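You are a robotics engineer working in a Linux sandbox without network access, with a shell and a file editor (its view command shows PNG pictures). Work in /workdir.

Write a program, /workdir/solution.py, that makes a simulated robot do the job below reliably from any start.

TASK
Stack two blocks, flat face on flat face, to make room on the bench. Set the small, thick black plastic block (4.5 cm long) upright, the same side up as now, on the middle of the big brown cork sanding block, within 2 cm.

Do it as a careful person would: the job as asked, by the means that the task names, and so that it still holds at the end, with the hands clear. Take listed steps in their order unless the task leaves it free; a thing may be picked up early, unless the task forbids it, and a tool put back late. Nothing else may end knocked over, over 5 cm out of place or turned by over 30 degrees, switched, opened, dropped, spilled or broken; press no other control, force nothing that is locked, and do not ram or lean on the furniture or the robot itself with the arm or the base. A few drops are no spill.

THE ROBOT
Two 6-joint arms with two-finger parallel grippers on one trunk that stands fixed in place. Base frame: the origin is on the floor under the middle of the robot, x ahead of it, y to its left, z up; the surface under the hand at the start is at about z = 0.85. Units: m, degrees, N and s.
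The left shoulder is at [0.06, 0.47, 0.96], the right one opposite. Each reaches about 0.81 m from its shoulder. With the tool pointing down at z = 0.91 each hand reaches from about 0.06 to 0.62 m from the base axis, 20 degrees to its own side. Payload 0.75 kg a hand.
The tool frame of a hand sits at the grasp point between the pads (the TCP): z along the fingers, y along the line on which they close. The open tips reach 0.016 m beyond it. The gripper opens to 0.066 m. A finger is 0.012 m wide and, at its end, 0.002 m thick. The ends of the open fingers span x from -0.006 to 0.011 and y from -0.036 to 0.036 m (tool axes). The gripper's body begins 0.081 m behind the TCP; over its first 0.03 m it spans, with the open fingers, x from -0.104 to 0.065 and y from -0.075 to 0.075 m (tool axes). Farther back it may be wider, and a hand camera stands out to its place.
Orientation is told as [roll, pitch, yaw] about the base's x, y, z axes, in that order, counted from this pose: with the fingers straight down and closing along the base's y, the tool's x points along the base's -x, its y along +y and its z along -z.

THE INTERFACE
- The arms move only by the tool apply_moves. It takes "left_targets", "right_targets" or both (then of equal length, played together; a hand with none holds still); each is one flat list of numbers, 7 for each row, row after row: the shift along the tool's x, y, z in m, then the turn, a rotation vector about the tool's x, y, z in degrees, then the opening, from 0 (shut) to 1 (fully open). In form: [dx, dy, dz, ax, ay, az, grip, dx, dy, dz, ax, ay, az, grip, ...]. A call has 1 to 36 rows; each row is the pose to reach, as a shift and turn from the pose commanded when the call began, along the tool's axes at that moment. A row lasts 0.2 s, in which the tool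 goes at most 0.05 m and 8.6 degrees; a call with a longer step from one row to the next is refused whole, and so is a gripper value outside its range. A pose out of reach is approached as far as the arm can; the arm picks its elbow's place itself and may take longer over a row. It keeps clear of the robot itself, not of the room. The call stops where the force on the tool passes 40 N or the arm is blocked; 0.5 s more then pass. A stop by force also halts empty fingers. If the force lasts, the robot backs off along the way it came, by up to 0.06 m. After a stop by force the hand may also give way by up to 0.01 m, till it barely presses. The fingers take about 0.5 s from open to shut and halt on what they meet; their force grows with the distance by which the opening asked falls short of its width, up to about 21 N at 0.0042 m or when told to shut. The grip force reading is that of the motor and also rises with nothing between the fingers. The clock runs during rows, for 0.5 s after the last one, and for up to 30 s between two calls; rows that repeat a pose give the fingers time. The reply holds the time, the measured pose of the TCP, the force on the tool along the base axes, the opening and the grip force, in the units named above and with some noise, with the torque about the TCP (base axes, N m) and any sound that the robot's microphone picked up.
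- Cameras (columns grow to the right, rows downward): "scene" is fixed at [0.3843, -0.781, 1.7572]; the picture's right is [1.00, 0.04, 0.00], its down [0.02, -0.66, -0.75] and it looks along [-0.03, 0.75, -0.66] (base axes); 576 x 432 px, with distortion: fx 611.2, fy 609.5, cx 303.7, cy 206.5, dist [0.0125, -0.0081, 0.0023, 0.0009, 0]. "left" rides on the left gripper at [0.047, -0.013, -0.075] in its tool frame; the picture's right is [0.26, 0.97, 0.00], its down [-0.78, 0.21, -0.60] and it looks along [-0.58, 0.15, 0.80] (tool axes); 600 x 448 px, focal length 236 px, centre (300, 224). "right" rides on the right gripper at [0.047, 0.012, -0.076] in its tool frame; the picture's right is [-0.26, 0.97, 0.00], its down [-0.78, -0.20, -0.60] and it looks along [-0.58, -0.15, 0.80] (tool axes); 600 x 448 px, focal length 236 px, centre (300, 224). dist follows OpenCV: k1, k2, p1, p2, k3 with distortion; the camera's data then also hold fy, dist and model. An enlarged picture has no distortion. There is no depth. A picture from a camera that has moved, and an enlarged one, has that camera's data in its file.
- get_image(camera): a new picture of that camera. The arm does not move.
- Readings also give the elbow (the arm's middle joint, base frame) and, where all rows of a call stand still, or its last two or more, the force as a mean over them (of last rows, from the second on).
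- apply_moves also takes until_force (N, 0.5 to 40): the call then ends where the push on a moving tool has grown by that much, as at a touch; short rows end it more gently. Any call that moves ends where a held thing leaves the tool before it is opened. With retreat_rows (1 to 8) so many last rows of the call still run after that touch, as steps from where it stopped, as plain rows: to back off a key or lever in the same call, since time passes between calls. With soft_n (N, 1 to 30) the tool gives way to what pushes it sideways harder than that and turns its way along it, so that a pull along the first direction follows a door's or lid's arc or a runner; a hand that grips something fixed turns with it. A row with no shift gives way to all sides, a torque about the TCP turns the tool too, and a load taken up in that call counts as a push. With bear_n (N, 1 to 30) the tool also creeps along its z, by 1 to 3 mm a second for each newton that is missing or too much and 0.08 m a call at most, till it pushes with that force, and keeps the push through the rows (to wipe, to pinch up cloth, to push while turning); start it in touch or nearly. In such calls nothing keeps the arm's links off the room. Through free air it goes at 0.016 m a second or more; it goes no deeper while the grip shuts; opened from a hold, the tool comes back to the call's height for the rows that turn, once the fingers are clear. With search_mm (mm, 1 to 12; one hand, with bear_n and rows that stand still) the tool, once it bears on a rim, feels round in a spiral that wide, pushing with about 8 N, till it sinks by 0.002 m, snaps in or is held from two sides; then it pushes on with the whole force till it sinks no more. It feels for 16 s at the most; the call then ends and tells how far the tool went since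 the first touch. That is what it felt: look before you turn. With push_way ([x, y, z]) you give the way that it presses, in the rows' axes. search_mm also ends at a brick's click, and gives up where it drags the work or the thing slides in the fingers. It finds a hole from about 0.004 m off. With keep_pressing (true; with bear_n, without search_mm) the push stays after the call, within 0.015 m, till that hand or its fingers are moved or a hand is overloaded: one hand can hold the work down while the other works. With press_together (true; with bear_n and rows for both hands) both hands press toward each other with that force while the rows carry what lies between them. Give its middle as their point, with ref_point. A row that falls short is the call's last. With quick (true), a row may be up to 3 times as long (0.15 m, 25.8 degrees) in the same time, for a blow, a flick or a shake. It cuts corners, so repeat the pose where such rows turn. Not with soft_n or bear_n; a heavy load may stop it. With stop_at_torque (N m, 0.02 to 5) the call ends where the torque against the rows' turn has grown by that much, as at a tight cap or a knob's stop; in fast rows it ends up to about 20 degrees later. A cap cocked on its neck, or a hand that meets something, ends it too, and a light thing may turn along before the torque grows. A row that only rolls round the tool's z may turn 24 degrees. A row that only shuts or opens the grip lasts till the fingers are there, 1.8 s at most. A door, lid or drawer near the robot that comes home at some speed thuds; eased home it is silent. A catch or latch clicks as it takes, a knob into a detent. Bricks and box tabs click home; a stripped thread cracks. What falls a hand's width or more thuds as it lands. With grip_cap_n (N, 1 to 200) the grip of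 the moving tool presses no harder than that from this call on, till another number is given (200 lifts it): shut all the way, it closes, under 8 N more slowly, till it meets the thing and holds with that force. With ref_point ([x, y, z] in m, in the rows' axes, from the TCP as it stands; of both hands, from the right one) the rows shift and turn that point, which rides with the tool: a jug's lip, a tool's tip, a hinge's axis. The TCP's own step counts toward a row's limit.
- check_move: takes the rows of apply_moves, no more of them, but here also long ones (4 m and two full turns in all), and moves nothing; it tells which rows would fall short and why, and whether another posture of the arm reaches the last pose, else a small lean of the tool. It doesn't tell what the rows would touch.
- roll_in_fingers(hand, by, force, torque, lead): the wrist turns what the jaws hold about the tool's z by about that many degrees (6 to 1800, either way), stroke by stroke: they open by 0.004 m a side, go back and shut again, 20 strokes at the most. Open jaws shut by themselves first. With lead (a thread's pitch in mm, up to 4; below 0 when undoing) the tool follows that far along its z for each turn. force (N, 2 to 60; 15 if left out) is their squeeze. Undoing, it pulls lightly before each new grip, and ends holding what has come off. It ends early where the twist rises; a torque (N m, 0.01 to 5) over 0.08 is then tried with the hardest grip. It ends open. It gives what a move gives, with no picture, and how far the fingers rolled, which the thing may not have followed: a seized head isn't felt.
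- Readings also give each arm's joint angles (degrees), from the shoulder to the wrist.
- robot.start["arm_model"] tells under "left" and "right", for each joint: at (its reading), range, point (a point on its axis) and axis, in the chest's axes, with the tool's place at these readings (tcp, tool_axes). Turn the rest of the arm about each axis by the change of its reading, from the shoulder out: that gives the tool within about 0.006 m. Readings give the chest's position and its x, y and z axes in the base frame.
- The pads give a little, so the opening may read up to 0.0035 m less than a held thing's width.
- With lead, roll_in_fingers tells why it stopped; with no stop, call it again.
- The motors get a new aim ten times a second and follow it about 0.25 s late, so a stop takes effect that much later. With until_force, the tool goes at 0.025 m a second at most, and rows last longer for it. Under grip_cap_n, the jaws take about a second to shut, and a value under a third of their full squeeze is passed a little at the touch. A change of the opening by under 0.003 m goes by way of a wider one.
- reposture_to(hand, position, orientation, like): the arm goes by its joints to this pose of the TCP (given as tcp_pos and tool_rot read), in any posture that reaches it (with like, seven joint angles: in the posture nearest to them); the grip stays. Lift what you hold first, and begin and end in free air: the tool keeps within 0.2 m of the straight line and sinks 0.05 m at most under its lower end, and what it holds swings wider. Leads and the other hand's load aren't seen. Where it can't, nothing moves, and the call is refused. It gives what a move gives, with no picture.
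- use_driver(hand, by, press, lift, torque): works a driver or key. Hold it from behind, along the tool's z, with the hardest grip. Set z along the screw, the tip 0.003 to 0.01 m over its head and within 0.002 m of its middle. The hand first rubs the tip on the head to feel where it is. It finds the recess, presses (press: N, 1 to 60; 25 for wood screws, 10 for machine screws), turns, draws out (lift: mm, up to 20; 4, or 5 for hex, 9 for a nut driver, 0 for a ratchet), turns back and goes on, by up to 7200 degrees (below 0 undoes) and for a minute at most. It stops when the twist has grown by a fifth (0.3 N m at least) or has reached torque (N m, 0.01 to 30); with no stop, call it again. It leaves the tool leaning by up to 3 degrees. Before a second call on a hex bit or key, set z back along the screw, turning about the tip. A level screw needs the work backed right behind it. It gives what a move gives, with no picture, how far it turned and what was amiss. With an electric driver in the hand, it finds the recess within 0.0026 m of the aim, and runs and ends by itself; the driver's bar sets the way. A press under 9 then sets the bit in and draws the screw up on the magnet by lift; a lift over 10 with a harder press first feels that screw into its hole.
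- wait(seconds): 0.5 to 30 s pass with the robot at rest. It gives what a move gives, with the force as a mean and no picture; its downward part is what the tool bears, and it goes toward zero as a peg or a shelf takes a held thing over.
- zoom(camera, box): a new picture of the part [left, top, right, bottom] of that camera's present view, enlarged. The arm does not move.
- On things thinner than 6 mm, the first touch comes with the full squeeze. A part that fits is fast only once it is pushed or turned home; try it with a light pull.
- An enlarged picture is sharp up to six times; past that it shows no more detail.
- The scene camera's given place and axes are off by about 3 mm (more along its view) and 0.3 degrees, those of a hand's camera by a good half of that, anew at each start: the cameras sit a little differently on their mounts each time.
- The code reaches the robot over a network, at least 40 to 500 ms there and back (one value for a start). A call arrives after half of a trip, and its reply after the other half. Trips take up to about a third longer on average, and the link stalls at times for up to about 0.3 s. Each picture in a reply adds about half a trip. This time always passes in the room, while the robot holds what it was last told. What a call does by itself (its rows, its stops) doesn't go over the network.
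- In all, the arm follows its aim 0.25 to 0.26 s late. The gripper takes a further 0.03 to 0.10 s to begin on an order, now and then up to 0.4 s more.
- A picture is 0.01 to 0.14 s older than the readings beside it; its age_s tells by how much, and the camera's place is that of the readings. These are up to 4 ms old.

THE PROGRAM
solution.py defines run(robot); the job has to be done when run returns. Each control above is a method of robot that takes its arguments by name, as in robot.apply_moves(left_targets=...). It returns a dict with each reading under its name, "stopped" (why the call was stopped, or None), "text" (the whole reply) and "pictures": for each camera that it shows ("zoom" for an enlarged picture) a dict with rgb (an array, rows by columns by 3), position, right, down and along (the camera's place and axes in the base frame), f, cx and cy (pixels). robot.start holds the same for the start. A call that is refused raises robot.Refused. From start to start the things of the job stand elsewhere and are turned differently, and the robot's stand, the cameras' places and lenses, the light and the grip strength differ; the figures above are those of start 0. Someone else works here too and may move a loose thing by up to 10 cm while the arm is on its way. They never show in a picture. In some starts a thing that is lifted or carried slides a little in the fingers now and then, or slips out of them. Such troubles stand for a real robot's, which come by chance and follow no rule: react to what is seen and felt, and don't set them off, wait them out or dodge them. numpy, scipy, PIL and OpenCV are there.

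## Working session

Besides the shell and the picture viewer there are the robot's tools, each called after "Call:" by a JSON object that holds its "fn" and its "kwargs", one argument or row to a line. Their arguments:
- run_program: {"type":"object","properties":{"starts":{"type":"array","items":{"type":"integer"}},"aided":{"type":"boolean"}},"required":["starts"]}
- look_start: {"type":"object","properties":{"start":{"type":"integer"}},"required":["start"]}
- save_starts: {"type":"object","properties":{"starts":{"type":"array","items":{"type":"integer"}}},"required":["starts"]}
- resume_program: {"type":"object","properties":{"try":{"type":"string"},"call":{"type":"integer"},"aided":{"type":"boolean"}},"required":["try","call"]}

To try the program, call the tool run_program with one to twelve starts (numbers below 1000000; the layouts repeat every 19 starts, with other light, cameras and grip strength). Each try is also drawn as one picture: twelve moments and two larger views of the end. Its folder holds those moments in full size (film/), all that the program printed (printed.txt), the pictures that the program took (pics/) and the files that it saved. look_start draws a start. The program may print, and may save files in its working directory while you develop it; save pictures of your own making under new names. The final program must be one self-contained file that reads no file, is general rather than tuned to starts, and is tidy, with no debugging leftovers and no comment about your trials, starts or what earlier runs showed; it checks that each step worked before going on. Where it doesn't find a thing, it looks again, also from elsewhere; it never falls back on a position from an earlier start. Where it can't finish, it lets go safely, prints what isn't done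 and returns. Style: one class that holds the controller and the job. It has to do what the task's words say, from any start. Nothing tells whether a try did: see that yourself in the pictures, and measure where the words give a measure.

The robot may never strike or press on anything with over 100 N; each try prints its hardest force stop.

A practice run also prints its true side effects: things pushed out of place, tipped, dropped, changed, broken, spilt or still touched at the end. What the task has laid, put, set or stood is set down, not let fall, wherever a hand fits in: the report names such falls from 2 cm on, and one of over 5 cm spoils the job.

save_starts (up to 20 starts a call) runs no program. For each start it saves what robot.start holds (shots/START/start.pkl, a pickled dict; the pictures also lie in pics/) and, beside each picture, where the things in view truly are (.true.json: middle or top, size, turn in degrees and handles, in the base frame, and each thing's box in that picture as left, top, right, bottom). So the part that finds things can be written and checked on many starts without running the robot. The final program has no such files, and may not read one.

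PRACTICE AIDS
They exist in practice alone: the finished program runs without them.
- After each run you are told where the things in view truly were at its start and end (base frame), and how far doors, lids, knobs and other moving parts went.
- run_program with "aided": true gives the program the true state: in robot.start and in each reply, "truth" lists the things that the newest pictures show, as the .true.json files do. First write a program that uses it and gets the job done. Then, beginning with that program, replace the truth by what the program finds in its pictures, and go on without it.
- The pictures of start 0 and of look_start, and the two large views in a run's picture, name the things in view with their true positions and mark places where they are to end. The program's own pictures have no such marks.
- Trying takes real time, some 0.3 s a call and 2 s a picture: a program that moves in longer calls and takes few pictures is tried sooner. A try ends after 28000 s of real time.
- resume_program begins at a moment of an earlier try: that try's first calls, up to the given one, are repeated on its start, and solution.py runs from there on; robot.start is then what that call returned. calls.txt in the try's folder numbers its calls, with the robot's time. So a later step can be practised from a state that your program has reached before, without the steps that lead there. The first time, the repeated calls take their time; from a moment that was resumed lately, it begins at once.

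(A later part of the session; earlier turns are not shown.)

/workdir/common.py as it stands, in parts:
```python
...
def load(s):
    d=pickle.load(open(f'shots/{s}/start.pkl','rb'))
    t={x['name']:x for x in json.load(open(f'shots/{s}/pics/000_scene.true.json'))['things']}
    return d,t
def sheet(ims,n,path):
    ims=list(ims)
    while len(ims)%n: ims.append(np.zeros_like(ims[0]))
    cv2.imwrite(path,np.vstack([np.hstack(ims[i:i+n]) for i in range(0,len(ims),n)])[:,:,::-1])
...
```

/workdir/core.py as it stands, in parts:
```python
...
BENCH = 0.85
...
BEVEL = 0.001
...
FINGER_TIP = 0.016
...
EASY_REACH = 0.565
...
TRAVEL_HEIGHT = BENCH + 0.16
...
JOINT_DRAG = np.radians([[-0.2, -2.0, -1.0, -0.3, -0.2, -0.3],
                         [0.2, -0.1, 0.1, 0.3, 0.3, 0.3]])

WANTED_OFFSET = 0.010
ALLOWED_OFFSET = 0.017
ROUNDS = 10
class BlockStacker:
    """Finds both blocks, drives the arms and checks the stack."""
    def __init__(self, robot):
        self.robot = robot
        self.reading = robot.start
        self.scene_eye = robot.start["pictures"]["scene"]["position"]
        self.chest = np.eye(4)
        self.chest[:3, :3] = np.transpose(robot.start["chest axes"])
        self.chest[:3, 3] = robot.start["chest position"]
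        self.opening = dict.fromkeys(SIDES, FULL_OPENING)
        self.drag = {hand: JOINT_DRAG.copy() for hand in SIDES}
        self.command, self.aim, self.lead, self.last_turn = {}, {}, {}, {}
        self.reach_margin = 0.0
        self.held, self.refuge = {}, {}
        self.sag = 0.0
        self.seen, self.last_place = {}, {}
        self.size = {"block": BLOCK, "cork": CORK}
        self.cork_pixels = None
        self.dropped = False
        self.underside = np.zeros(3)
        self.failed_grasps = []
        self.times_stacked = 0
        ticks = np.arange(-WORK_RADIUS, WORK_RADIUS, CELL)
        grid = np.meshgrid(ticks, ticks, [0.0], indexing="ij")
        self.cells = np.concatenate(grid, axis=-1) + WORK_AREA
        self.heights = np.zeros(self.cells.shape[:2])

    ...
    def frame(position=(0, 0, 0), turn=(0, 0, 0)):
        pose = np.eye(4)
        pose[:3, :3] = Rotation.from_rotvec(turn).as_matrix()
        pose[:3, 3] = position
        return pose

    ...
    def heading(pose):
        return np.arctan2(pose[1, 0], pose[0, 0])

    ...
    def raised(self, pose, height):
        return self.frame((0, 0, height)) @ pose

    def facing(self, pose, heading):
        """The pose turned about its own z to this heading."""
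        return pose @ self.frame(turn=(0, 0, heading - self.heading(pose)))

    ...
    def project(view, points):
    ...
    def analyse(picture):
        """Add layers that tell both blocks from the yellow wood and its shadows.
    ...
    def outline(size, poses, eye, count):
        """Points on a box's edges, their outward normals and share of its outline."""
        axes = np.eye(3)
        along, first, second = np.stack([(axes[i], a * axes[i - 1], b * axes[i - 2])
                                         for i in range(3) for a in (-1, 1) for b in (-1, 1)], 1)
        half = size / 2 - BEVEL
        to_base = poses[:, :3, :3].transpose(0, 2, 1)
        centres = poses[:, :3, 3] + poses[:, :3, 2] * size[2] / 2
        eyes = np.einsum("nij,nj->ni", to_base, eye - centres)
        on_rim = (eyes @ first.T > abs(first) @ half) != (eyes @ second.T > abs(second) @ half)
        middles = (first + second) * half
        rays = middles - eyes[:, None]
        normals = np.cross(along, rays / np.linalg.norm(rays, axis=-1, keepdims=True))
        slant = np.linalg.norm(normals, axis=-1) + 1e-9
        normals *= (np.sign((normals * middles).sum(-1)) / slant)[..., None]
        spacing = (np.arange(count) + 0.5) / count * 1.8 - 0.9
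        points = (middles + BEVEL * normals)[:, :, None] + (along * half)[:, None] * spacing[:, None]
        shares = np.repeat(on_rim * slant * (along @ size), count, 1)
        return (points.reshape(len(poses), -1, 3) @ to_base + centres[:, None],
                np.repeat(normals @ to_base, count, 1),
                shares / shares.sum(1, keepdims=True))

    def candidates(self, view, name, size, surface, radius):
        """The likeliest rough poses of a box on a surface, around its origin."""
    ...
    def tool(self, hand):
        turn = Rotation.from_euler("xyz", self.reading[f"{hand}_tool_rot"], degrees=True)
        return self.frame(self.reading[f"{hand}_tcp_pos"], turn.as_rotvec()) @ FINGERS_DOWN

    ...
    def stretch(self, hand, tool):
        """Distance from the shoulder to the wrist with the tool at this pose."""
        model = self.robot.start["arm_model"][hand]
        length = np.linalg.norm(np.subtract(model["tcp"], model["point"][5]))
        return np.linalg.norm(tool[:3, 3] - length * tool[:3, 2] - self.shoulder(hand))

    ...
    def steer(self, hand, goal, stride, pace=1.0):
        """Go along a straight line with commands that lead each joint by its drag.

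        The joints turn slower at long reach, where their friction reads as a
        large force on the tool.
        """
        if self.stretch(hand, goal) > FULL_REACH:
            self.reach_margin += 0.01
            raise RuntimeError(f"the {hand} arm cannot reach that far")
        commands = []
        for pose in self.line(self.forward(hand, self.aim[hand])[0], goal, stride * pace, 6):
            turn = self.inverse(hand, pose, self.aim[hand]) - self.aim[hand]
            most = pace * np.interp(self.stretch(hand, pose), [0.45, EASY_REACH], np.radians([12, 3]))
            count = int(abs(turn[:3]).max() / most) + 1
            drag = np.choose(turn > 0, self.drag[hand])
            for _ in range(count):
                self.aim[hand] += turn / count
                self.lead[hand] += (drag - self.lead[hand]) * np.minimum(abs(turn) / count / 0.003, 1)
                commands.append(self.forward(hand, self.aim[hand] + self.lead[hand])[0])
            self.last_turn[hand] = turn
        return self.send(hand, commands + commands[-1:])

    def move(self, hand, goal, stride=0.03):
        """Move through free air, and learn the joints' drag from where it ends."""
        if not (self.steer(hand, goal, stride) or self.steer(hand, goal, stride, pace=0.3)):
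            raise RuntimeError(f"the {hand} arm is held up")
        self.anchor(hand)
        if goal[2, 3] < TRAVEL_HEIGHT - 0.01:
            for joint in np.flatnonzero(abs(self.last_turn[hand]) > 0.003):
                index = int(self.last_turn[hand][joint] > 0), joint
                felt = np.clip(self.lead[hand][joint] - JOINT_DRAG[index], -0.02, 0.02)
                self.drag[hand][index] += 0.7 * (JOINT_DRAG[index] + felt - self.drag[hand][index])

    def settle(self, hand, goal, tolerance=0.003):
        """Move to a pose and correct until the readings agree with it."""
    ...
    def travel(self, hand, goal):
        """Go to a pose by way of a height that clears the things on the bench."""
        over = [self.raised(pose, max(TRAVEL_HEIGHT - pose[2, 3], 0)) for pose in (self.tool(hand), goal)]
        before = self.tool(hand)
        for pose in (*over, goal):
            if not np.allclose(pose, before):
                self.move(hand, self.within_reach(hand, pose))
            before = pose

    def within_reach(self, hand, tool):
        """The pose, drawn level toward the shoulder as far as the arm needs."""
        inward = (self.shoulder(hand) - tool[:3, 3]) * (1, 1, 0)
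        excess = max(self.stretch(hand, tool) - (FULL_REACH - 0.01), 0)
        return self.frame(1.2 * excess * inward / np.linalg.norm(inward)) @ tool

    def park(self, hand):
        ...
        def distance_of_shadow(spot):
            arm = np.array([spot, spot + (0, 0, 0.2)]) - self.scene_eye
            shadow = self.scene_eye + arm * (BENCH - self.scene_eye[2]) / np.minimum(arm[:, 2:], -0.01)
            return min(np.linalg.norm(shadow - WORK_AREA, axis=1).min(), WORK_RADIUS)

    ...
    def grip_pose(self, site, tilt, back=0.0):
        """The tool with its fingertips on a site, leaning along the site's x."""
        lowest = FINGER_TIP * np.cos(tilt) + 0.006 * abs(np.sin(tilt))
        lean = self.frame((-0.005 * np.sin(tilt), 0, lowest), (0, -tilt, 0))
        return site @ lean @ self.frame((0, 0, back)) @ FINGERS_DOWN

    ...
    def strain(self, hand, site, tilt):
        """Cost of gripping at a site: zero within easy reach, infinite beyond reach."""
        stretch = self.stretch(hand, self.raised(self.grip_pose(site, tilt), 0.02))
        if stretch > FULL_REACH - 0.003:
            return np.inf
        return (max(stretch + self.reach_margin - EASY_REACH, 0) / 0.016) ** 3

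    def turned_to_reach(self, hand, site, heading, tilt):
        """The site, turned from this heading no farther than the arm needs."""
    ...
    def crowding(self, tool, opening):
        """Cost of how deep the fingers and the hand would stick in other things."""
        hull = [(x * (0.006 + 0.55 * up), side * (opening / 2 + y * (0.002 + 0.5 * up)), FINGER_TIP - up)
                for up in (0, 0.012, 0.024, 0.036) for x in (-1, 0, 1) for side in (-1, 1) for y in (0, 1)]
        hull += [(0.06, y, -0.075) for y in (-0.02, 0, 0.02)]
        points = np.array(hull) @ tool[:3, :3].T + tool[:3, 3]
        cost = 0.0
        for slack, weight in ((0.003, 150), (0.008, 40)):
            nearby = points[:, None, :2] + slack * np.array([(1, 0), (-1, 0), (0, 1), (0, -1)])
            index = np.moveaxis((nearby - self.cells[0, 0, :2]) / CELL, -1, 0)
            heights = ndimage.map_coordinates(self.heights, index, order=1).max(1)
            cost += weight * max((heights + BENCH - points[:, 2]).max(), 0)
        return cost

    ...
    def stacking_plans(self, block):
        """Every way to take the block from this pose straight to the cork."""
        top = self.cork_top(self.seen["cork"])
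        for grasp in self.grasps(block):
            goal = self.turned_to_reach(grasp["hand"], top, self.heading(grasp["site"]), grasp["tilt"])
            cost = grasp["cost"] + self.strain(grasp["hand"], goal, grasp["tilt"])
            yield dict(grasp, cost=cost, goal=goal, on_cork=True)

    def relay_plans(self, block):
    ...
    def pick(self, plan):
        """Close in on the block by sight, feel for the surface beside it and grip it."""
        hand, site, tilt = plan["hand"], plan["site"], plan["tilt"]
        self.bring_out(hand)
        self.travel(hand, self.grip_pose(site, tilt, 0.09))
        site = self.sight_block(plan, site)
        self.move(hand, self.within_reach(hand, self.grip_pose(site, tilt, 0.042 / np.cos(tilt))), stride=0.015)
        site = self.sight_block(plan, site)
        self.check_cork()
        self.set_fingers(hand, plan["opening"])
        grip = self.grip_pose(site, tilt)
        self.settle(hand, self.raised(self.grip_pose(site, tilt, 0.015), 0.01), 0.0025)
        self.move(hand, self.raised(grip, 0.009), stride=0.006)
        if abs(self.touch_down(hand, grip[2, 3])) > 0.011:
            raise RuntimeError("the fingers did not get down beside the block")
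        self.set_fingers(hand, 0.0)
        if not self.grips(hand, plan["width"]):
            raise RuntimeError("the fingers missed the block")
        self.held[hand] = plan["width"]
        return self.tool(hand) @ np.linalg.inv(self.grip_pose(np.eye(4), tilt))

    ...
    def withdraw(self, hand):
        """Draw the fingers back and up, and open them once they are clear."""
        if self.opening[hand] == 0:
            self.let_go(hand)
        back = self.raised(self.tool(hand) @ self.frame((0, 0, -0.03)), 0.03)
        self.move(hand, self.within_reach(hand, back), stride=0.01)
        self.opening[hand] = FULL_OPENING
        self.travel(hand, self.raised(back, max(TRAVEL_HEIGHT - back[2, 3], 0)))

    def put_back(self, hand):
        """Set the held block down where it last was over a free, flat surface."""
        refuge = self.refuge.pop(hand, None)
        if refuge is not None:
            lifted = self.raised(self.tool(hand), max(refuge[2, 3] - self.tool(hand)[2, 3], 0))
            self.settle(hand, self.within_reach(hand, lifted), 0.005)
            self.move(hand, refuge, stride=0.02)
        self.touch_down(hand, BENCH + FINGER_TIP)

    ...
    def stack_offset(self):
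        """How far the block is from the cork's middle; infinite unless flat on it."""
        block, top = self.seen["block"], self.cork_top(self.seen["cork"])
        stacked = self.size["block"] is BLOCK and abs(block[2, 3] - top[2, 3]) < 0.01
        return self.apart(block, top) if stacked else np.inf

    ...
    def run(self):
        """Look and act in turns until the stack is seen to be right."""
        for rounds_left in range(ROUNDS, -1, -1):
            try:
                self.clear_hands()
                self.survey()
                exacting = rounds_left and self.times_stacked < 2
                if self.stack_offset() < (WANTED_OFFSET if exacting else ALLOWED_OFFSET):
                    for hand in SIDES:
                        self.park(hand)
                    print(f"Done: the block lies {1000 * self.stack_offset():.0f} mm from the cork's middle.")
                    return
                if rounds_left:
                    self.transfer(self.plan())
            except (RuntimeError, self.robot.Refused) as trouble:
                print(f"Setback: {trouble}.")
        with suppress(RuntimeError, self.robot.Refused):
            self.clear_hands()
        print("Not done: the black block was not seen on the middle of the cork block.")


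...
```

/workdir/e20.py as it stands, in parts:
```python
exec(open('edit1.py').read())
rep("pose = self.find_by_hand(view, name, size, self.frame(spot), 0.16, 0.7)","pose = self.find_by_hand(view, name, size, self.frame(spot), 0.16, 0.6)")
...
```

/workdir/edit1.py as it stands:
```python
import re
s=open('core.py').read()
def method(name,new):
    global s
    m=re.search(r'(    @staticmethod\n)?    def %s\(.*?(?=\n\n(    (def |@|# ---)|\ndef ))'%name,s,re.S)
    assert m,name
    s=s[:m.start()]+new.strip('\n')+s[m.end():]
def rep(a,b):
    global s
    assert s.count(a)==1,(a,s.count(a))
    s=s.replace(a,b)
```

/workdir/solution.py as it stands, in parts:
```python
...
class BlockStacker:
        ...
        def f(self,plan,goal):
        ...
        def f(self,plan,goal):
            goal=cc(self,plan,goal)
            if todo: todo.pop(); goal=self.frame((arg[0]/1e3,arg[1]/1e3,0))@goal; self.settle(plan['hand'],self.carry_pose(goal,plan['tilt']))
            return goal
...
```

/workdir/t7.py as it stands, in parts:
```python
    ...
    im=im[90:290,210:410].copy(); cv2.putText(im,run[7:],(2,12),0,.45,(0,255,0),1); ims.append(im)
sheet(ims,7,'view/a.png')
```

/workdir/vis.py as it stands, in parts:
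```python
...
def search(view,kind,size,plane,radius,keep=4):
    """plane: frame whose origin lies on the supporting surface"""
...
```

```bash
cd /workdir && python summ.py 'runs/009_*'; grep -n "TRUTH sanding" runs/009_start12/trace.txt; cat tr.sh
```

```text
009_start12 Sc:99/0 Sb:91/8 
   PLAN@10 r c3.9 w24/58 t35>35 F hb:81/0 hb:80/0 u0% td+5 td+6 z858 t0 u0% Sc:99/0 Sb:100/0 
   PLAN@64 l c0.4 w24/58 t15>15 T hb:100/0 hb:100/0 u0% td+4 sag+3 u0% td+2 u0% Sc:100/0 Sb:100/0 
   PLAN@149 l c0.2 w24/58 t0>0 T hb:100/4 hb:100/0 u0% td+8 sag+5 u0% hc:65/11 td-4 z888 t0 u2% Sc:90/5 Sb:99/0
009_start3 Sc:96/3 hc:76/17 hbX:76/17 hb:100/0 hb:79/2 
   PLAN@20 r c1.8 w24/58 t15>15 F hb:100/1 hbX:0/87 !!the block is no longer where it was ([0.429, -0.138, 0.858], -86.0, 0) u0% Sc:94/5 hc:83/12 hbX:83/12 hb:100/1 hb:100/1 
   PLAN@58 r c9.4 w24/58 t15>15 F hb:100/1 hb:100/0 u0% td+5 sag+2 u0% td-1 z858 t0 u0% Sc:94/5 hc:93/2 hbX:93/2 hb:100/1 hb:100/1 
   PLAN@125 l c0.7 w24/58 t20>20 T hb:100/0 hb:100/0 u0% td+3 sag+0 u0% hc:64/6 td+1 z888 t0 u0% Sc:94/3 hc:92/7 hb:100/0
009_start5 Sc:100/0 Sb:100/0 
   PLAN@9 r c0.4 w24/58 t20>20 T hb:100/0 hb:100/0 u0% td+5 sag+8 u0% td+14 u0% Sc:100/0 Sb:100/0 
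   PLAN@83 r c0.4 w24/58 t20>20 T hb:100/0 hb:100/0 u0% td+4 sag+3 u0% hc:63/9 td-2 z888 t0 u0% Sc:40/50 Sb:57/15
009_start7 Sc:92/7 Sb:90/9 
   PLAN@10 r c0.6 w24/58 t25>25 T hb:100/0 hb:100/0 u0% td+5 sag+2 !!injected abort ([0.399, -0.011, 0.902], -79.0, 1) td+3 u0% Sc:92/7 Sb:100/0 
   PLAN@94 r c0.6 w24/58 t25>25 T hb:100/1 hb:100/0 u0% td+4 sag+2 u0% hc:65/14 td+3 z888 t0 u0% Sc:94/5 Sb:95/0
009_start9 Sc:100/0 hc:91/0 hbX:91/0 hbX:91/0 hcX:43/2 hbX:54/9 hc:81/5 hbX:81/5 hb:95/6 hb:100/2 
   PLAN@37 r c1.5 w45/66 t20>20 T hb:100/2 hb:100/0 u0% td+7 sag+4 u0% hc:65/10 hc:78/4 td-5 z888 t0 u0% Sc:93/4 hc:97/3 hb:100/0
2:    TRUTH sanding block ([0.455, 0.167, 0.865], -36.0, 0)
299:    TRUTH sanding block ([0.455, 0.172, 0.865], -35.0, 0)
#!/bin/bash
# compact trace: tr.sh run t0 t1
awk -v a=${2:-0} -v b=${3:-9999} '{ if ($1 ~ /^[0-9.]+$/) t=$1; if (t>=a && t<=b) print }' runs/$1/trace.txt | grep -v -e "  fit " -e "stack_offset" -e "clear_hands  -> " -e "sight_block .* ->" | sed -E 's/ +TRUTH droop block/  B/; s/ +TRUTH sanding block/  C/; s/([0-9])\.[0-9]([] |,])/\1\2/g; s/ +/ /g' | cut -c1-170
```

```bash
cd /workdir && sed -n '270,305p' runs/009_start12/trace.txt | grep -v "  fit " | cut -c1-170; echo; ./tr.sh 009_start5 40 66
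```

```text
188.7 find_by_hand cork -> [461.1 163.5 845.5|-0.6 1.6 140.1]
188.7 sight_cork  -> [460.2 163.8 877.4|-0.2 -1.0 -1.8]
    TRUTH droop block ([0.449, 0.169, 0.907], -87.0, 1)
190.9  steer l at [458.0 164.8 913.7|-0.4 -1.4 -1.8] err [-1.9  0.9  1.5] F [-16.8, 11.5, -3.5] gap 22.7/23
190.9 centre_on_cork  -> [460.2 163.8 877.4|-0.2 -1.0 -1.8]
    TRUTH droop block ([0.454, 0.168, 0.899], -87.0, 1)
192.3  steer l at [462.8 163.7 905.0|-0.6 -1.2 -1.8] err [ 2.9 -0.2 -0.2] F [-15.8, 10.5, -2.7] gap 22.7/23
    TRUTH droop block ([0.453, 0.168, 0.896], -87.0, 1)
193.4  steer l at [462.1 164.1 902.9|-0.5 -1.1 -1.8] err [-0.7  0.4 -0.1] F [4.3, -2.4, 5.0] gap 22.7/23
    TRUTH droop block ([0.454, 0.168, 0.895], -87.0, 1)
194.6  steer l at [462.8 164.0 901.2|-0.5 -1.2 -1.8] err [0.  0.3 0.2] F [3.2, -1.4, 5.6] gap 22.7/23
    TRUTH droop block ([0.454, 0.168, 0.892], -87.0, 1)
195.7  steer l at [462.7 163.8 898.0|-0.5 -1.1 -1.8] err [-0.1  0.1 -1. ] F [2.3, -3.0, 6.4] gap 22.7/23
    TRUTH droop block ([0.454, 0.168, 0.89], -87.0, 1)
196.9  steer l at [462.9 163.6 896.4|-0.5 -1.1 -1.8] err [ 0.1 -0.1 -0.6] F [2.5, -2.0, 6.1] gap 22.7/23
    TRUTH droop block ([0.454, 0.168, 0.888], -87.0, 1)
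198.0  steer l at [462.8 163.7 894.8|-0.5 -1.2 -1.8] err [ 0.   0.  -0.2] F [3.4, -1.1, 5.1] gap 22.7/23
199.2  steer l at [462.8 163.7 894.5|-0.5 -1.2 -1.8] err [0.  0.  1.5] F [0.9, -1.3, 6.8] gap 22.7/23
    TRUTH droop block ([0.454, 0.167, 0.888], -87.0, 1)
200.3  steer l at [463.1 163.5 894.4|-0.6 -1.3 -1.8] err [ 0.3 -0.2  3.4] F [2.2, -2.2, 11.5] gap 22.7/23
201.5  steer l at [463.3 163.3 893.9|-0.7 -1.4 -1.8] err [ 0.5 -0.4  4.9] F [8.1, -6.9, 15.2] gap 22.7/23
202.4 touch_down left -> -0.004
    TRUTH droop block ([0.454, 0.17, 0.888], -87.0, 0)
    TRUTH sanding block ([0.455, 0.172, 0.865], -35.0, 0)
204.1  set_fingers l at [463.7 163.5 894.7|-0.6 -1.4 -1.8] err  F [-6.2, 5.5, -1.8] gap 32.1/0
204.1 set_down  -> None
206.4  steer l at [463.0 164.0 956.1|-0.6 -1.5 -1.8] err [0.  0.2 1.4] F [-1.2, 0.7, -8.1] gap 32.1/0
208.2  steer l at [462.7 164.8 1006.9|-0.6 -1.4 -1.7] err [-0.3  0.8 -3.1] F [-8.1, 5.2, -7.9] gap 65.9/0
209.3  steer l at [462.8 164.6 1010.8|-0.5 -1.4 -1.9] err [-0.2  0.8  0.8] F [-15.7, 11.3, -6.1] gap 65.9/0
210.3 clear_hands  -> None

40 steer r at [412 -44 918|-1 -21 37] err [-0 0 -2] F [0, 0, -7] gap 22.7/33
 pic 7 scene
 uncovered 0 of 2858
40 check_cork -> None
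 B ([0.375, 0.037, 0.904], -32, 8)
42 steer r at [375 42 919|-1 -21 58] err [-1 -1. -1] F [-12, -20, -3] gap 22.7/33
42 carry -> [388 62 882|-1 -1 57]
 B ([0.411, -0.049, 0.907], -53, 9)
44 steer r at [413 -43 922|-1 -22 36] err [0 0 1] F [12, 18, -0] gap 22.7/33
 B ([0.413, -0.049, 0.906], -53, 10)
45 steer r at [414 -44 922|-0 -22 36] err [ 1 -0 1] F [3, 7, 3] gap 22.7/33
 B ([0.412, -0.049, 0.902], -53, 9)
46 steer r at [414 -44 918|-0 -22 36] err [ 1 -1. -0] F [-4, -7, 0] gap 22.7/33
 B ([0.412, -0.049, 0.901], -53, 9)
47 steer r at [414 -44 916|-0 -22 36] err [ 1 -0 0] F [0, 1, 5] gap 22.7/33
 B ([0.413, -0.049, 0.898], -53, 9)
48 steer r at [415 -44 913|-0 -22 36] err [ 1 -0 -0] F [0, 1, 5] gap 22.7/33
 B ([0.413, -0.049, 0.896], -54, 9)
49 steer r at [415 -44 912|-0 -22 36] err [ 2 -0 -0] F [0, -0, 3] gap 22.7/33
 B ([0.413, -0.049, 0.893], -54, 9)
50 steer r at [415 -44 909|-1 -21 36] err [ 2 -0 -1] F [0, -0, 4] gap 22.7/33
 B ([0.413, -0.049, 0.892], -54, 9)
52 steer r at [415 -44 907|-1 -21 36] err [ 2 -0 -0] F [1, 2, 5] gap 22.7/33
 B ([0.413, -0.049, 0.89], -54, 9)
53 steer r at [415 -44 905|-1 -21 36] err [ 2 -0 -1] F [2, 1, 5] gap 22.7/33
 B ([0.413, -0.049, 0.888], -54, 9)
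54 steer r at [415 -44 903|-1 -21 36] err [ 2 -0 -1] F [1, 2, 5] gap 22.7/33
 B ([0.413, -0.049, 0.886], -54, 9)
55 steer r at [415 -44 901|-1 -21 36] err [ 2. -0 -0] F [2, 1, 4] gap 22.7/33
 B ([0.413, -0.05, 0.882], -54, 13)
56 steer r at [414 -44 899|-1 -21 36] err [ 1 -1. -1] F [1, 2, 5] gap 22.7/33
 B ([0.413, -0.049, 0.88], -54, 13)
57 steer r at [415 -44 897|-0 -21 36] err [ 2 -0 -1] F [0, 2, 5] gap 22.7/33
 B ([0.413, -0.049, 0.878], -54, 13)
58 steer r at [415 -44 895|-1 -21 36] err [ 1 -0 -1] F [-0, 1, 4] gap 22.7/33
 B ([0.413, -0.049, 0.876], -54, 13)
59 steer r at [415 -44 893|-1 -21 36] err [ 2 -0 -0] F [1, 2, 4] gap 22.7/33
 B ([0.413, -0.05, 0.874], -54, 13)
60 steer r at [415 -44 891|-1 -21 36] err [ 2. -1 -1] F [0, 2, 5] gap 22.7/33
 B ([0.413, -0.049, 0.873], -54, 13)
61 steer r at [415 -44 890|-1 -21 36] err [ 1 -0 -0] F [2, 3, 6] gap 22.7/33
 B ([0.413, -0.049, 0.87], -54, 13)
62 steer r at [415 -44 887|-0 -21 36] err [ 2 -0 -1] F [1, 2, 5] gap 22.7/33
 B ([0.414, -0.049, 0.868], -54, 13)
63 steer r at [415 -44 885|-1 -21 36] err [ 2 -0 -1] F [1, 2, 5] gap 22.7/33
 B ([0.413, -0.049, 0.866], -54, 13)
64 steer r at [415 -44 883|-1 -21 36] err [ 2 -1 -1] F [1, 2, 5] gap 22.7/33
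 B ([0.413, -0.049, 0.863], -54, 13)
65 steer r at [415 -44 880|-1 -21 36] err [ 2 -1 -1] F [1, 1, 5] gap 22.7/33
 B ([0.414, -0.049, 0.863], -54, 13)
```

```bash
cd /workdir && tail -40 runs/009_start5/trace.txt | cut -c1-170; python - <<'EOF'
import glob,re
# best scene fit for each find_in_scene in recent runs
import numpy as np
res={'cork':[], 'block':[]}
for run in sorted(glob.glob('/workdir/runs/00[5-9]_*')):
    try: T=open(run+'/trace.txt').read()
    except: continue
    fits=[]
    for l in T.split('\n'):
        if m:=re.search(r'  fit \w+ .*\] ([\d.]+) ([\d.]+)\)',l): fits.append((float(m[1]),float(m[2])))
        elif m:=re.search(r'(find_by_hand|measure_sag)',l): fits=[]
        elif m:=re.search(r'find_in_scene (\w+) -> (None)?',l):
            fits.sort(key=lambda f:f[1]-f[0])
            if fits and fits[0][0]<0.85: print(run[-12:],l.split()[0],m[1],m[2],fits[:3])
            res[m[1]].append(fits[0][0] if fits else 0)
            fits=[]
print({k:len(v) for k,v in res.items()})
EOF
```

```text
    TRUTH droop block ([0.381, 0.059, 0.888], -32.0, 2)
122.3  steer r at [383.0 65.8 901.4|-1.0 -21.7 58.1] err [0.8 0.5 1.9] F [6.9, 12.6, 11.8] gap 22.9/33
    TRUTH droop block ([0.382, 0.059, 0.888], -32.0, 1)
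123.4  steer r at [383.2 66.1 900.9|-1.0 -21.9 58.1] err [1.  0.8 3.4] F [8.2, 15.0, 11.6] gap 22.9/33
    TRUTH droop block ([0.382, 0.06, 0.888], -32.0, 1)
124.4  steer r at [383.5 66.5 900.9|-0.9 -22.1 58.1] err [1.3 1.2 5.4] F [5.9, 11.0, 12.0] gap 22.9/33
125.2 touch_down right -> -0.002
    TRUTH droop block ([0.382, 0.06, 0.888], -32.0, 0)
127.1  set_fingers r at [383.9 66.8 901.1|-0.7 -22.1 57.9] err  F [-5.9, -7.9, -1.8] gap 32.0/0
127.1 set_down  -> None
129.1  steer r at [378.8 57.4 958.0|-0.8 -22.2 57.9] err [ 1.2 -0.  -0.9] F [0.7, 0.0, -8.3] gap 32.0/0
131.0  steer r at [376.7 55.8 1010.0|-0.6 -22.3 58.1] err [-1.   0.2  0. ] F [-14.6, -24.7, -9.3] gap 65.9/0
132.0  steer r at [377.8 54.9 1010.6|-0.9 -22.2 57.7] err [ 1.2 -0.9  0.6] F [-14.5, -25.9, -9.4] gap 65.9/0
132.9 clear_hands  -> None
138.4  steer r at [257.6 -271.7 1087.3|1.2 -0.9 0.0] err [-2.2 -1.8  7.5] F [9.2, 9.6, 4.8] gap 65.9/0
140.1  steer r at [247.1 -383.0 1096.5|0.5 -1.6 0.0] err [-3.  -1.8  6.7] F [8.7, 5.6, 5.4] gap 65.9/0
   pic 17 scene
   uncovered 0 of 2857
   pic 18 scene
140.1   fit cork ([384.5 60.5 850.0|-0.0 -0.0 33.7] 0.877 0.054)
   pic 19 scene
140.1   fit cork ([397.1 25.5 850.0|0.0 -0.0 4.5] 0.171 0.700)
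   pic 20 scene
140.1   fit cork ([352.6 378.2 850.0|0.0 0.0 25.5] 0.231 0.136)
   pic 21 scene
140.1   fit cork ([363.6 46.5 850.0|-0.0 -0.0 34.2] 0.400 0.508)
140.1 find_in_scene cork -> ([384.5 60.5 850.0|-0.0 -0.0 33.7] [110.  62.  30.])
   pic 22 scene
140.1   fit block ([384.6 59.5 880.0|-0.0 -0.0 58.2] 0.874 0.021)
   pic 23 scene
140.1   fit block ([362.7 97.4 850.0|0.0 0.0 58.1] 0.501 0.000)
   pic 24 scene
140.1   fit block ([445.1 263.0 850.0|0.0 0.0 174.9] 0.365 0.341)
   pic 25 scene
140.1   fit block ([666.0 -53.5 850.0|0.0 -0.0 89.7] 0.456 0.341)
   pic 26 scene
140.1   fit block ([559.0 -165.4 850.0|-0.0 -0.0 0.2] 0.571 0.158)
140.1 find_in_scene block -> ([384.6 59.5 880.0|-0.0 -0.0 58.2] [45. 24. 16.])
140.1 stack_offset  -> 0.001
140.1 stack_offset  -> 0.001
s/005_start1 10.2 block None [(0.8, 0.2), (0.467, 0.035), (0.369, 0.182)]
s/005_start1 62.0 block None [(0.765, 0.201), (0.461, 0.035), (0.246, 0.513)]
s/005_start1 87.4 block None [(0.765, 0.201), (0.467, 0.047), (0.357, 0.629)]
s/005_start6 58.5 cork None [(0.837, 0.102), (0.41, 0.116), (0.304, 0.357)]
s/006_start1 9.4 block None [(0.782, 0.2), (0.46, 0.047), (0.369, 0.182)]
s/006_start1 57.8 cork None [(0.574, 0.426), (0.362, 0.457), (0.35, 0.457)]
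s/006_start1 69.2 block None [(0.798, 0.0), (0.774, 0.0), (0.507, 0.024)]
s/006_start1 133.4 cork None [(0.574, 0.426), (0.35, 0.457), (0.319, 0.457)]
s/006_start1 144.2 block None [(0.729, 0.0), (0.723, 0.0), (0.501, 0.024)]
s/006_start1 225.4 cork None [(0.49, 0.468), (0.28, 0.492), (0.093, 0.501)]
/006_start10 73.8 block None [(0.837, 0.0), (0.837, 0.0), (0.397, 0.587)]
/006_start16 126.5 block None [(0.551, 0.2), (0.446, 0.183), (0.433, 0.294)]
/006_start16 181.8 block None [(0.551, 0.2), (0.425, 0.183), (0.413, 0.291)]
/006_start16 207.0 block None [(0.551, 0.2), (0.417, 0.183), (0.433, 0.294)]
/006_start16 229.7 block None [(0.551, 0.2), (0.445, 0.183), (0.433, 0.294)]
/006_start16 262.7 block None [(0.551, 0.2), (0.437, 0.183), (0.433, 0.294)]
/006_start16 320.9 block None [(0.551, 0.2), (0.437, 0.183), (0.44, 0.294)]
/006_start16 360.6 block None [(0.551, 0.2), (0.426, 0.183), (0.44, 0.294)]
/006_start16 387.2 block None [(0.551, 0.2), (0.446, 0.183), (0.44, 0.294)]
/006_start18 9.3 cork None [(0.67, 0.234), (0.67, 0.234), (0.337, 0.207)]
/006_start18 35.0 cork None [(0.67, 0.234), (0.67, 0.252), (0.337, 0.207)]
/006_start18 87.3 cork None [(0.67, 0.234), (0.32, 0.319), (0.283, 0.32)]
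s/006_start9 10.7 block None [(0.765, 0.07), (0.525, 0.292), (0.55, 0.403)]
s/006_start9 34.1 block None [(0.596, 0.145), (0.519, 0.298), (0.572, 0.385)]
s/007_start1 9.3 block None [(0.782, 0.018), (0.369, 0.253), (0.46, 0.399)]
/007_start21 185.4 cork None [(0.844, 0.111), (0.213, 0.37), (0.269, 0.589)]
/008_start16 62.4 block None [(0.739, 0.101), (0.723, 0.101), (0.445, 0.134)]
{'cork': 115, 'block': 109}
```

```bash
cd /workdir && cat > e21.py <<'EOF'
exec(open('edit1.py').read())
rep('''        spacing = (np.arange(count) + 0.5) / count * 1.8 - 0.9
        points = (middles + BEVEL * normals)[:, :, None] + (along * half)[:, None] * spacing[:, None]
''','''        spacing = (np.arange(count)[:, None] + 0.5) / count * 1.8 - 0.9
        points = (middles + BEVEL * normals)[:, :, None] + (along * half)[:, None] * spacing
''')
rep('''            most = pace * np.interp(self.stretch(hand, pose), [0.45, EASY_REACH], np.radians([12, 3]))
            count = int(abs(turn[:3]).max() / most) + 1
            drag = np.choose(turn > 0, self.drag[hand])
            for _ in range(count):
                self.aim[hand] += turn / count
                self.lead[hand] += (drag - self.lead[hand]) * np.minimum(abs(turn) / count / 0.003, 1)
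''','''            most = np.interp(self.stretch(hand, pose), [0.45, EASY_REACH], np.radians([12, 3]))
            count = int(abs(turn[:3]).max() / (pace * most)) + 1
            drag = np.choose(turn > 0, self.drag[hand])
            sliding = np.minimum(abs(turn) / count / LEAST_TURN, 1)
            for _ in range(count):
                self.aim[hand] += turn / count
                self.lead[hand] += (drag - self.lead[hand]) * sliding
''')
rep("abs(self.last_turn[hand]) > 0.003):","abs(self.last_turn[hand]) > LEAST_TURN):")
rep('''                         [0.2, -0.1, 0.1, 0.3, 0.3, 0.3]])
''','''                         [0.2, -0.1, 0.1, 0.3, 0.3, 0.3]])
# A joint's drag is fully there once it turns by this many radians in a row.
LEAST_TURN = 0.003
''')
rep('''        over = [self.raised(pose, max(TRAVEL_HEIGHT - pose[2, 3], 0)) for pose in (self.tool(hand), goal)]
        before = self.tool(hand)
        for pose in (*over, goal):
''','''        before = self.tool(hand)
        for pose in (self.lifted(before, TRAVEL_HEIGHT), self.lifted(goal, TRAVEL_HEIGHT), goal):
''')
rep('''    def facing(self, pose, heading):''','''    def lifted(self, pose, level):
        """The pose, raised to this level if it lies lower."""
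        return self.raised(pose, max(level - pose[2, 3], 0))

    def facing(self, pose, heading):''')
rep("self.travel(hand, self.raised(back, max(TRAVEL_HEIGHT - back[2, 3], 0)))","self.travel(hand, self.lifted(back, TRAVEL_HEIGHT))")
rep('''            lifted = self.raised(self.tool(hand), max(refuge[2, 3] - self.tool(hand)[2, 3], 0))
            self.settle(hand, self.within_reach(hand, lifted), 0.005)
''','''            clear = self.lifted(self.tool(hand), refuge[2, 3])
            self.settle(hand, self.within_reach(hand, clear), 0.005)
''')
rep('''            arm = np.array([spot, spot + (0, 0, 0.2)]) - self.scene_eye
            shadow = self.scene_eye + arm * (BENCH - self.scene_eye[2]) / np.minimum(arm[:, 2:], -0.01)
''','''            eye = self.robot.start["pictures"]["scene"]["position"]
            arm = np.array([spot, spot + (0, 0, 0.2)]) - eye
            shadow = eye + arm * (BENCH - eye[2]) / np.minimum(arm[:, 2:], -0.01)
''')
rep('''        self.scene_eye = robot.start["pictures"]["scene"]["position"]
''','')
rep('''        hull = [(x * (0.006 + 0.55 * up), side * (opening / 2 + y * (0.002 + 0.5 * up)), FINGER_TIP - up)
                for up in (0, 0.012, 0.024, 0.036) for x in (-1, 0, 1) for side in (-1, 1) for y in (0, 1)]
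        hull += [(0.06, y, -0.075) for y in (-0.02, 0, 0.02)]
''','''        hull = [(0.06, y, -0.075) for y in (-0.02, 0, 0.02)]
        for up in (0, 0.012, 0.024, 0.036):
            half_width, thickness = 0.006 + 0.55 * up, 0.002 + 0.5 * up
            hull += [(x * half_width, side * (opening / 2 + y * thickness), FINGER_TIP - up)
                     for x in (-1, 0, 1) for side in (-1, 1) for y in (0, 1)]
''')
rep('''            goal = self.turned_to_reach(grasp["hand"], top, self.heading(grasp["site"]), grasp["tilt"])
            cost = grasp["cost"] + self.strain(grasp["hand"], goal, grasp["tilt"])
            yield dict(grasp, cost=cost, goal=goal, on_cork=True)
''','''            hand, tilt = grasp["hand"], grasp["tilt"]
            goal = self.turned_to_reach(hand, top, self.heading(grasp["site"]), tilt)
            cost = grasp["cost"] + self.strain(hand, goal, tilt)
            yield dict(grasp, cost=cost, goal=goal, on_cork=True)
''')
rep('''        self.move(hand, self.within_reach(hand, self.grip_pose(site, tilt, 0.042 / np.cos(tilt))), stride=0.015)
''','''        near = self.grip_pose(site, tilt, 0.042 / np.cos(tilt))
        self.move(hand, self.within_reach(hand, near), stride=0.015)
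''')
rep('''                exacting = rounds_left and self.times_stacked < 2
                if self.stack_offset() < (WANTED_OFFSET if exacting else ALLOWED_OFFSET):
''','''                offset, exacting = self.stack_offset(), rounds_left and self.times_stacked < 2
                if offset < (WANTED_OFFSET if exacting else ALLOWED_OFFSET):
''')
rep("{1000 * self.stack_offset():.0f}","{1000 * offset:.0f}")
open('core.py','w').write(s)
EOF
python e21.py && awk 'length>100' core.py; python -m pyflakes core.py 2>&1 | head; python - <<'EOF'
import re
s=open('/workdir/core.py').read()
for n in re.findall(r'^([A-Z_]+) =',s,re.M)+re.findall(r'def (\w+)',s)+list(set(re.findall(r'self\.(\w+)',s))):
    if len(re.findall(r'\b%s\b'%n,s))<2: print('unused',n)
EOF
cp core.py solution.py; python -c "import solution"; ls shots | tr '\n' ' '
```

```text
        return free / length, max(BENCH + self.heights[in_way].max(initial=0), start[2, 3], end[2, 3])
python3.13: No module named pyflakes
unused __init__
0 1 10 11 12 13 14 15 16 17 18 2 3 4 5 6 7 8 9 
```

```bash
cd /workdir && cat > e22.py <<'EOF'
exec(open('edit1.py').read())
rep('''        return free / length, max(BENCH + self.heights[in_way].max(initial=0), start[2, 3], end[2, 3])
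''','''        highest = BENCH + self.heights[in_way].max(initial=0)
        return free / length, max(highest, start[2, 3], end[2, 3])
''')
open('core.py','w').write(s)
EOF
python e22.py; cp core.py solution.py; cat common.py; ls *.py
```

```text
import pickle,json,numpy as np,cv2,glob,os
def load(s):
    d=pickle.load(open(f'shots/{s}/start.pkl','rb'))
    t={x['name']:x for x in json.load(open(f'shots/{s}/pics/000_scene.true.json'))['things']}
    return d,t
def sheet(ims,n,path):
    ims=list(ims)
    while len(ims)%n: ims.append(np.zeros_like(ims[0]))
    cv2.imwrite(path,np.vstack([np.hstack(ims[i:i+n]) for i in range(0,len(ims),n)])[:,:,::-1])
def pic(path):
    d=json.load(open(path[:-4]+'.json'))
    d={k:(np.array(v,float) if isinstance(v,list) else v) for k,v in d.items()}
    d['rgb']=cv2.imread(path)[:,:,::-1].copy(); return d
def fit(im,w=600,h=448):
    s=min(w/im.shape[1],h/im.shape[0]); im=cv2.resize(im,(int(im.shape[1]*s),int(im.shape[0]*s)),interpolation=cv2.INTER_AREA)
    o=np.zeros((h,w,3),np.uint8); o[:im.shape[0],:im.shape[1]]=im; return o
def gam(im,g=.6): return (255*(im/255.)**g).astype(np.uint8)
an1.py
common.py
core.py
core_v1.py
core_v2.py
core_v3.py
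dbg.py
e2.py
e20.py
e21.py
e22.py
e3.py
e4.py
e5.py
edit1.py
feat.py
kin.py
mkfault.py
show.py
slides.py
slides2.py
solution.py
summ.py
t1.py
t2.py
t3.py
t4.py
t5.py
t6.py
t7.py
vis.py
```

Call:
{"fn": "save_starts", "kwargs": {
  "starts": [5000,5001,5002,5003,5004,5005,5006,5007,5008,5009,5010,5011,5012,5013,5014,5015,5016,5017,5018,5019]
}}

```text
shots/5000: start.pkl, pics/000_scene.true.json, pics/000_right.true.json, pics/000_left.true.json
shots/5001: start.pkl, pics/000_scene.true.json, pics/000_right.true.json, pics/000_left.true.json
shots/5002: start.pkl, pics/000_scene.true.json, pics/000_right.true.json, pics/000_left.true.json
shots/5003: start.pkl, pics/000_scene.true.json, pics/000_right.true.json, pics/000_left.true.json
shots/5004: start.pkl, pics/000_scene.true.json, pics/000_right.true.json, pics/000_left.true.json
shots/5005: start.pkl, pics/000_scene.true.json, pics/000_right.true.json, pics/000_left.true.json
shots/5006: start.pkl, pics/000_scene.true.json, pics/000_right.true.json, pics/000_left.true.json
shots/5007: start.pkl, pics/000_scene.true.json, pics/000_right.true.json, pics/000_left.true.json
shots/5008: start.pkl, pics/000_scene.true.json, pics/000_right.true.json, pics/000_left.true.json
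shots/5009: start.pkl, pics/000_scene.true.json, pics/000_right.true.json, pics/000_left.true.json
shots/5010: start.pkl, pics/000_scene.true.json, pics/000_right.true.json, pics/000_left.true.json
shots/5011: start.pkl, pics/000_scene.true.json, pics/000_right.true.json, pics/000_left.true.json
shots/5012: start.pkl, pics/000_scene.true.json, pics/000_right.true.json, pics/000_left.true.json
shots/5013: start.pkl, pics/000_scene.true.json, pics/000_right.true.json, pics/000_left.true.json
shots/5014: start.pkl, pics/000_scene.true.json, pics/000_right.true.json, pics/000_left.true.json
shots/5015: start.pkl, pics/000_scene.true.json, pics/000_right.true.json, pics/000_left.true.json
shots/5016: start.pkl, pics/000_scene.true.json, pics/000_right.true.json, pics/000_left.true.json
shots/5017: start.pkl, pics/000_scene.true.json, pics/000_right.true.json, pics/000_left.true.json
shots/5018: start.pkl, pics/000_scene.true.json, pics/000_right.true.json, pics/000_left.true.json
shots/5019: start.pkl, pics/000_scene.true.json, pics/000_right.true.json, pics/000_left.true.json
```

```bash
cd /workdir && cat > t8.py <<'EOF'
import sys,os
from common import *
import core
from multiprocessing import Pool
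class R:
    class Refused(Exception): pass
    def __init__(s,d): s.start=d
    def zoom(s,camera,box):
        p=s.start['pictures']['scene']; H,W=p['rgb'].shape[:2]
        k=W/(box[2]-box[0]); f=p['f']*k; cx=(p['cx']-box[0])*k; cy=(p['cy']-box[1])*k
        u,v=np.meshgrid(np.arange(W)+.5,np.arange(H)+.5)
        pts=p['position']+p['along']+((u-cx)/f)[...,None]*p['right']+((v-cy)/f)[...,None]*p['down']
        c,r=core.BlockStacker.project(p,pts)
        rgb=cv2.remap(p['rgb'],np.float32(c-.5),np.float32(r-.5),cv2.INTER_CUBIC)
        return {'pictures':{'zoom':dict(rgb=rgb,position=p['position'],right=p['right'],down=p['down'],along=p['along'],f=f,cx=cx,cy=cy)}}
def one(n):
    d,t=load(n)
    for p in d['pictures'].values():
        for k in('position','right','down','along'): p[k]=np.array(p[k],float)
    B=core.BlockStacker(R(d)); v=B.analyse(d['pictures']['scene']); o='%5d L%2d'%(n,n%19)
    for name,tn,size in(('cork','sanding block',core.CORK),('block','droop block',core.BLOCK)):
        if tn not in t: o+=' | %s hidden'%name; continue
        c=np.array(t[tn]['centre'])
        ro=B.candidates(v,name,size,B.frame(core.WORK_AREA),core.WORK_RADIUS)
        ds=[np.hypot(*(r[:2,3]-c[:2]))*1000 for r in ro]
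        o+=' | %s %s rank %s d%.0f'%(name,c[:2],int(np.argmin(ds)) if ds else None,min(ds,default=999))
    o+=' mean %s'%np.round(np.median(d['pictures']['scene']['rgb'][v['bare']],0))
    return o
if __name__=='__main__':
    ns=sorted((int(x) for x in os.listdir('shots') if int(x)>=int(sys.argv[1])),key=lambda n:(n%19,n))
    with Pool(4) as p:
        for o in p.imap(one,ns): print(o)
EOF
python t8.py 0
```

```text
    0 L 0 | cork [0.407 0.163] rank 0 d5 | block [ 0.52  -0.051] rank 0 d2 mean [201. 152.  73.]
 5016 L 0 | cork [0.407 0.163] rank 0 d9 | block [ 0.52  -0.051] rank 0 d5 mean [248. 190. 104.]
    1 L 1 | cork [0.454 0.053] rank 0 d3 | block [ 0.439 -0.037] rank 0 d1 mean [252. 184.  76.]
 5017 L 1 | cork [0.454 0.053] rank 0 d8 | block [ 0.439 -0.037] rank 0 d6 mean [219. 169.  79.]
    2 L 2 | cork [0.43  0.114] rank 0 d3 | block [ 0.518 -0.146] rank 0 d2 mean [202. 146.  73.]
 5018 L 2 | cork [0.43  0.114] rank 0 d7 | block [ 0.518 -0.146] rank 0 d5 mean [248. 186.  82.]
    3 L 3 | cork [0.447 0.121] rank 0 d6 | block [ 0.395 -0.075] rank 0 d5 mean [224. 183. 107.]
 5000 L 3 | cork [0.447 0.121] rank 0 d9 | block [ 0.394 -0.075] rank 0 d8 mean [205. 163.  92.]
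 5019 L 3 | cork [0.447 0.121] rank 0 d7 | block [ 0.395 -0.075] rank 0 d7 mean [246. 190. 110.]
    4 L 4 | cork [0.584 0.174] rank 0 d10 | block [ 0.417 -0.086] rank 0 d4 mean [219. 169.  81.]
 5001 L 4 | cork [0.584 0.174] rank 0 d8 | block [ 0.417 -0.086] rank 0 d7 mean [224. 174.  80.]
    5 L 5 | cork [0.382 0.061] rank 0 d2 | block [ 0.472 -0.2  ] rank 0 d4 mean [217. 166.  79.]
 5002 L 5 | cork [0.382 0.061] rank 0 d6 | block [ 0.472 -0.2  ] rank 0 d1 mean [218. 161.  72.]
    6 L 6 | cork [0.423 0.131] rank 0 d6 | block [ 0.292 -0.063] rank 0 d9 mean [214. 161.  74.]
 5003 L 6 | cork [0.423 0.131] rank 0 d12 | block [ 0.292 -0.063] rank 0 d7 mean [251. 193.  93.]
    7 L 7 | cork [0.348 0.095] rank 0 d5 | block [ 0.419 -0.036] rank 0 d4 mean [238. 175.  76.]
 5004 L 7 | cork [0.348 0.095] rank 0 d5 | block [ 0.419 -0.036] rank 4 d8 mean [214. 168.  88.]
    8 L 8 | cork [0.531 0.132] rank 0 d2 | block [ 0.344 -0.091] rank 0 d4 mean [222. 159.  72.]
 5005 L 8 | cork [0.531 0.132] rank 0 d2 | block [ 0.344 -0.091] rank 0 d7 mean [203. 150.  64.]
    9 L 9 | cork [0.418 0.028] rank 0 d6 | block [ 0.356 -0.121] rank 0 d8 mean [206. 149.  68.]
 5006 L 9 | cork [0.418 0.028] rank 0 d6 | block [ 0.356 -0.121] rank 0 d3 mean [204. 153.  66.]
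   10 L10 | cork [0.52  0.068] rank 0 d9 | block [ 0.459 -0.125] rank 0 d13 mean [203. 149.  64.]
 5007 L10 | cork [0.52  0.068] rank 0 d3 | block [ 0.459 -0.125] rank 0 d3 mean [212. 156.  70.]
   11 L11 | cork [0.425 0.109] rank 0 d7 | block [ 0.544 -0.116] rank 0 d6 mean [216. 155.  67.]
 5008 L11 | cork [0.425 0.109] rank 0 d5 | block [ 0.544 -0.116] rank 0 d2 mean [199. 147.  65.]
   12 L12 | cork [0.455 0.167] rank 0 d7 | block [ 0.542 -0.018] rank 0 d11 mean [192. 142.  62.]
 5009 L12 | cork [0.455 0.167] rank 0 d13 | block [ 0.542 -0.018] rank 0 d12 mean [203. 149.  65.]
   13 L13 | cork [0.392 0.094] rank 0 d4 | block [ 0.496 -0.108] rank 0 d5 mean [241. 175.  82.]
 5010 L13 | cork [0.392 0.094] rank 0 d8 | block [ 0.496 -0.108] rank 0 d7 mean [246. 178.  82.]
   14 L14 | cork [0.462 0.156] rank 0 d2 | block [ 0.555 -0.086] rank 0 d1 mean [216. 162.  69.]
 5011 L14 | cork [0.462 0.156] rank 0 d18 | block [ 0.555 -0.086] rank 0 d10 mean [255. 209.  94.]
   15 L15 | cork [0.501 0.15 ] rank 0 d12 | block [0.383 0.021] rank 0 d8 mean [241. 206. 129.]
 5012 L15 | cork [0.501 0.15 ] rank 0 d4 | block [0.382 0.021] rank 0 d3 mean [213. 162.  74.]
   16 L16 | cork [0.519 0.164] rank 0 d4 | block [0.469 0.071] rank 0 d4 mean [253. 197.  96.]
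 5013 L16 | cork [0.519 0.164] rank 0 d3 | block [0.469 0.071] rank 0 d4 mean [206. 160.  75.]
   17 L17 | cork [0.477 0.177] rank 0 d5 | block [0.334 0.042] rank 0 d6 mean [219. 168.  96.]
 5014 L17 | cork [0.477 0.177] rank 0 d3 | block [0.334 0.042] rank 4 d6 mean [211. 161.  71.]
   18 L18 | cork [0.35  0.133] rank 0 d13 | block [0.499 0.043] rank 0 d6 mean [195. 145.  64.]
 5015 L18 | cork [0.35  0.133] rank 0 d9 | block [0.499 0.043] rank 0 d7 mean [239. 193.  98.]
```

```bash
cd /workdir && cat > t9.py <<'EOF'
import sys
from t8 import *
ims=[]
for n in map(int,sys.argv[1:]):
    d,t=load(n)
    for p in d['pictures'].values():
        for k in('position','right','down','along'): p[k]=np.array(p[k],float)
    B=core.BlockStacker(R(d)); v=B.analyse(d['pictures']['scene'])
    c,r=map(int,B.project(v,np.array(t['droop block']['centre'])))
    sl=np.s_[r-30:r+30,c-40:c+40]
    g=lambda a:np.uint8(np.clip(a,0,1)*255)[...,None].repeat(3,2)
    for im in (v['rgb'][sl],g((v['block'][0][sl]+.92)/1.1),g(v['block'][1][sl]),g(v['cork'][1][sl])):
        ims.append(cv2.resize(im,(320,240),interpolation=cv2.INTER_NEAREST))
    print(n,v['rgb'][r-4:r,c-2:c+2].mean((0,1)))
sheet(ims,4,'view/a.png')
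EOF
python t9.py 5004 5014 7 5011
```

```text
5004 [54.5625 47.75   47.0625]
5014 [51.1875 44.6875 44.    ]
7 [71.125  56.0625 53.25  ]
5011 [168.0625 153.25   127.3125]
```

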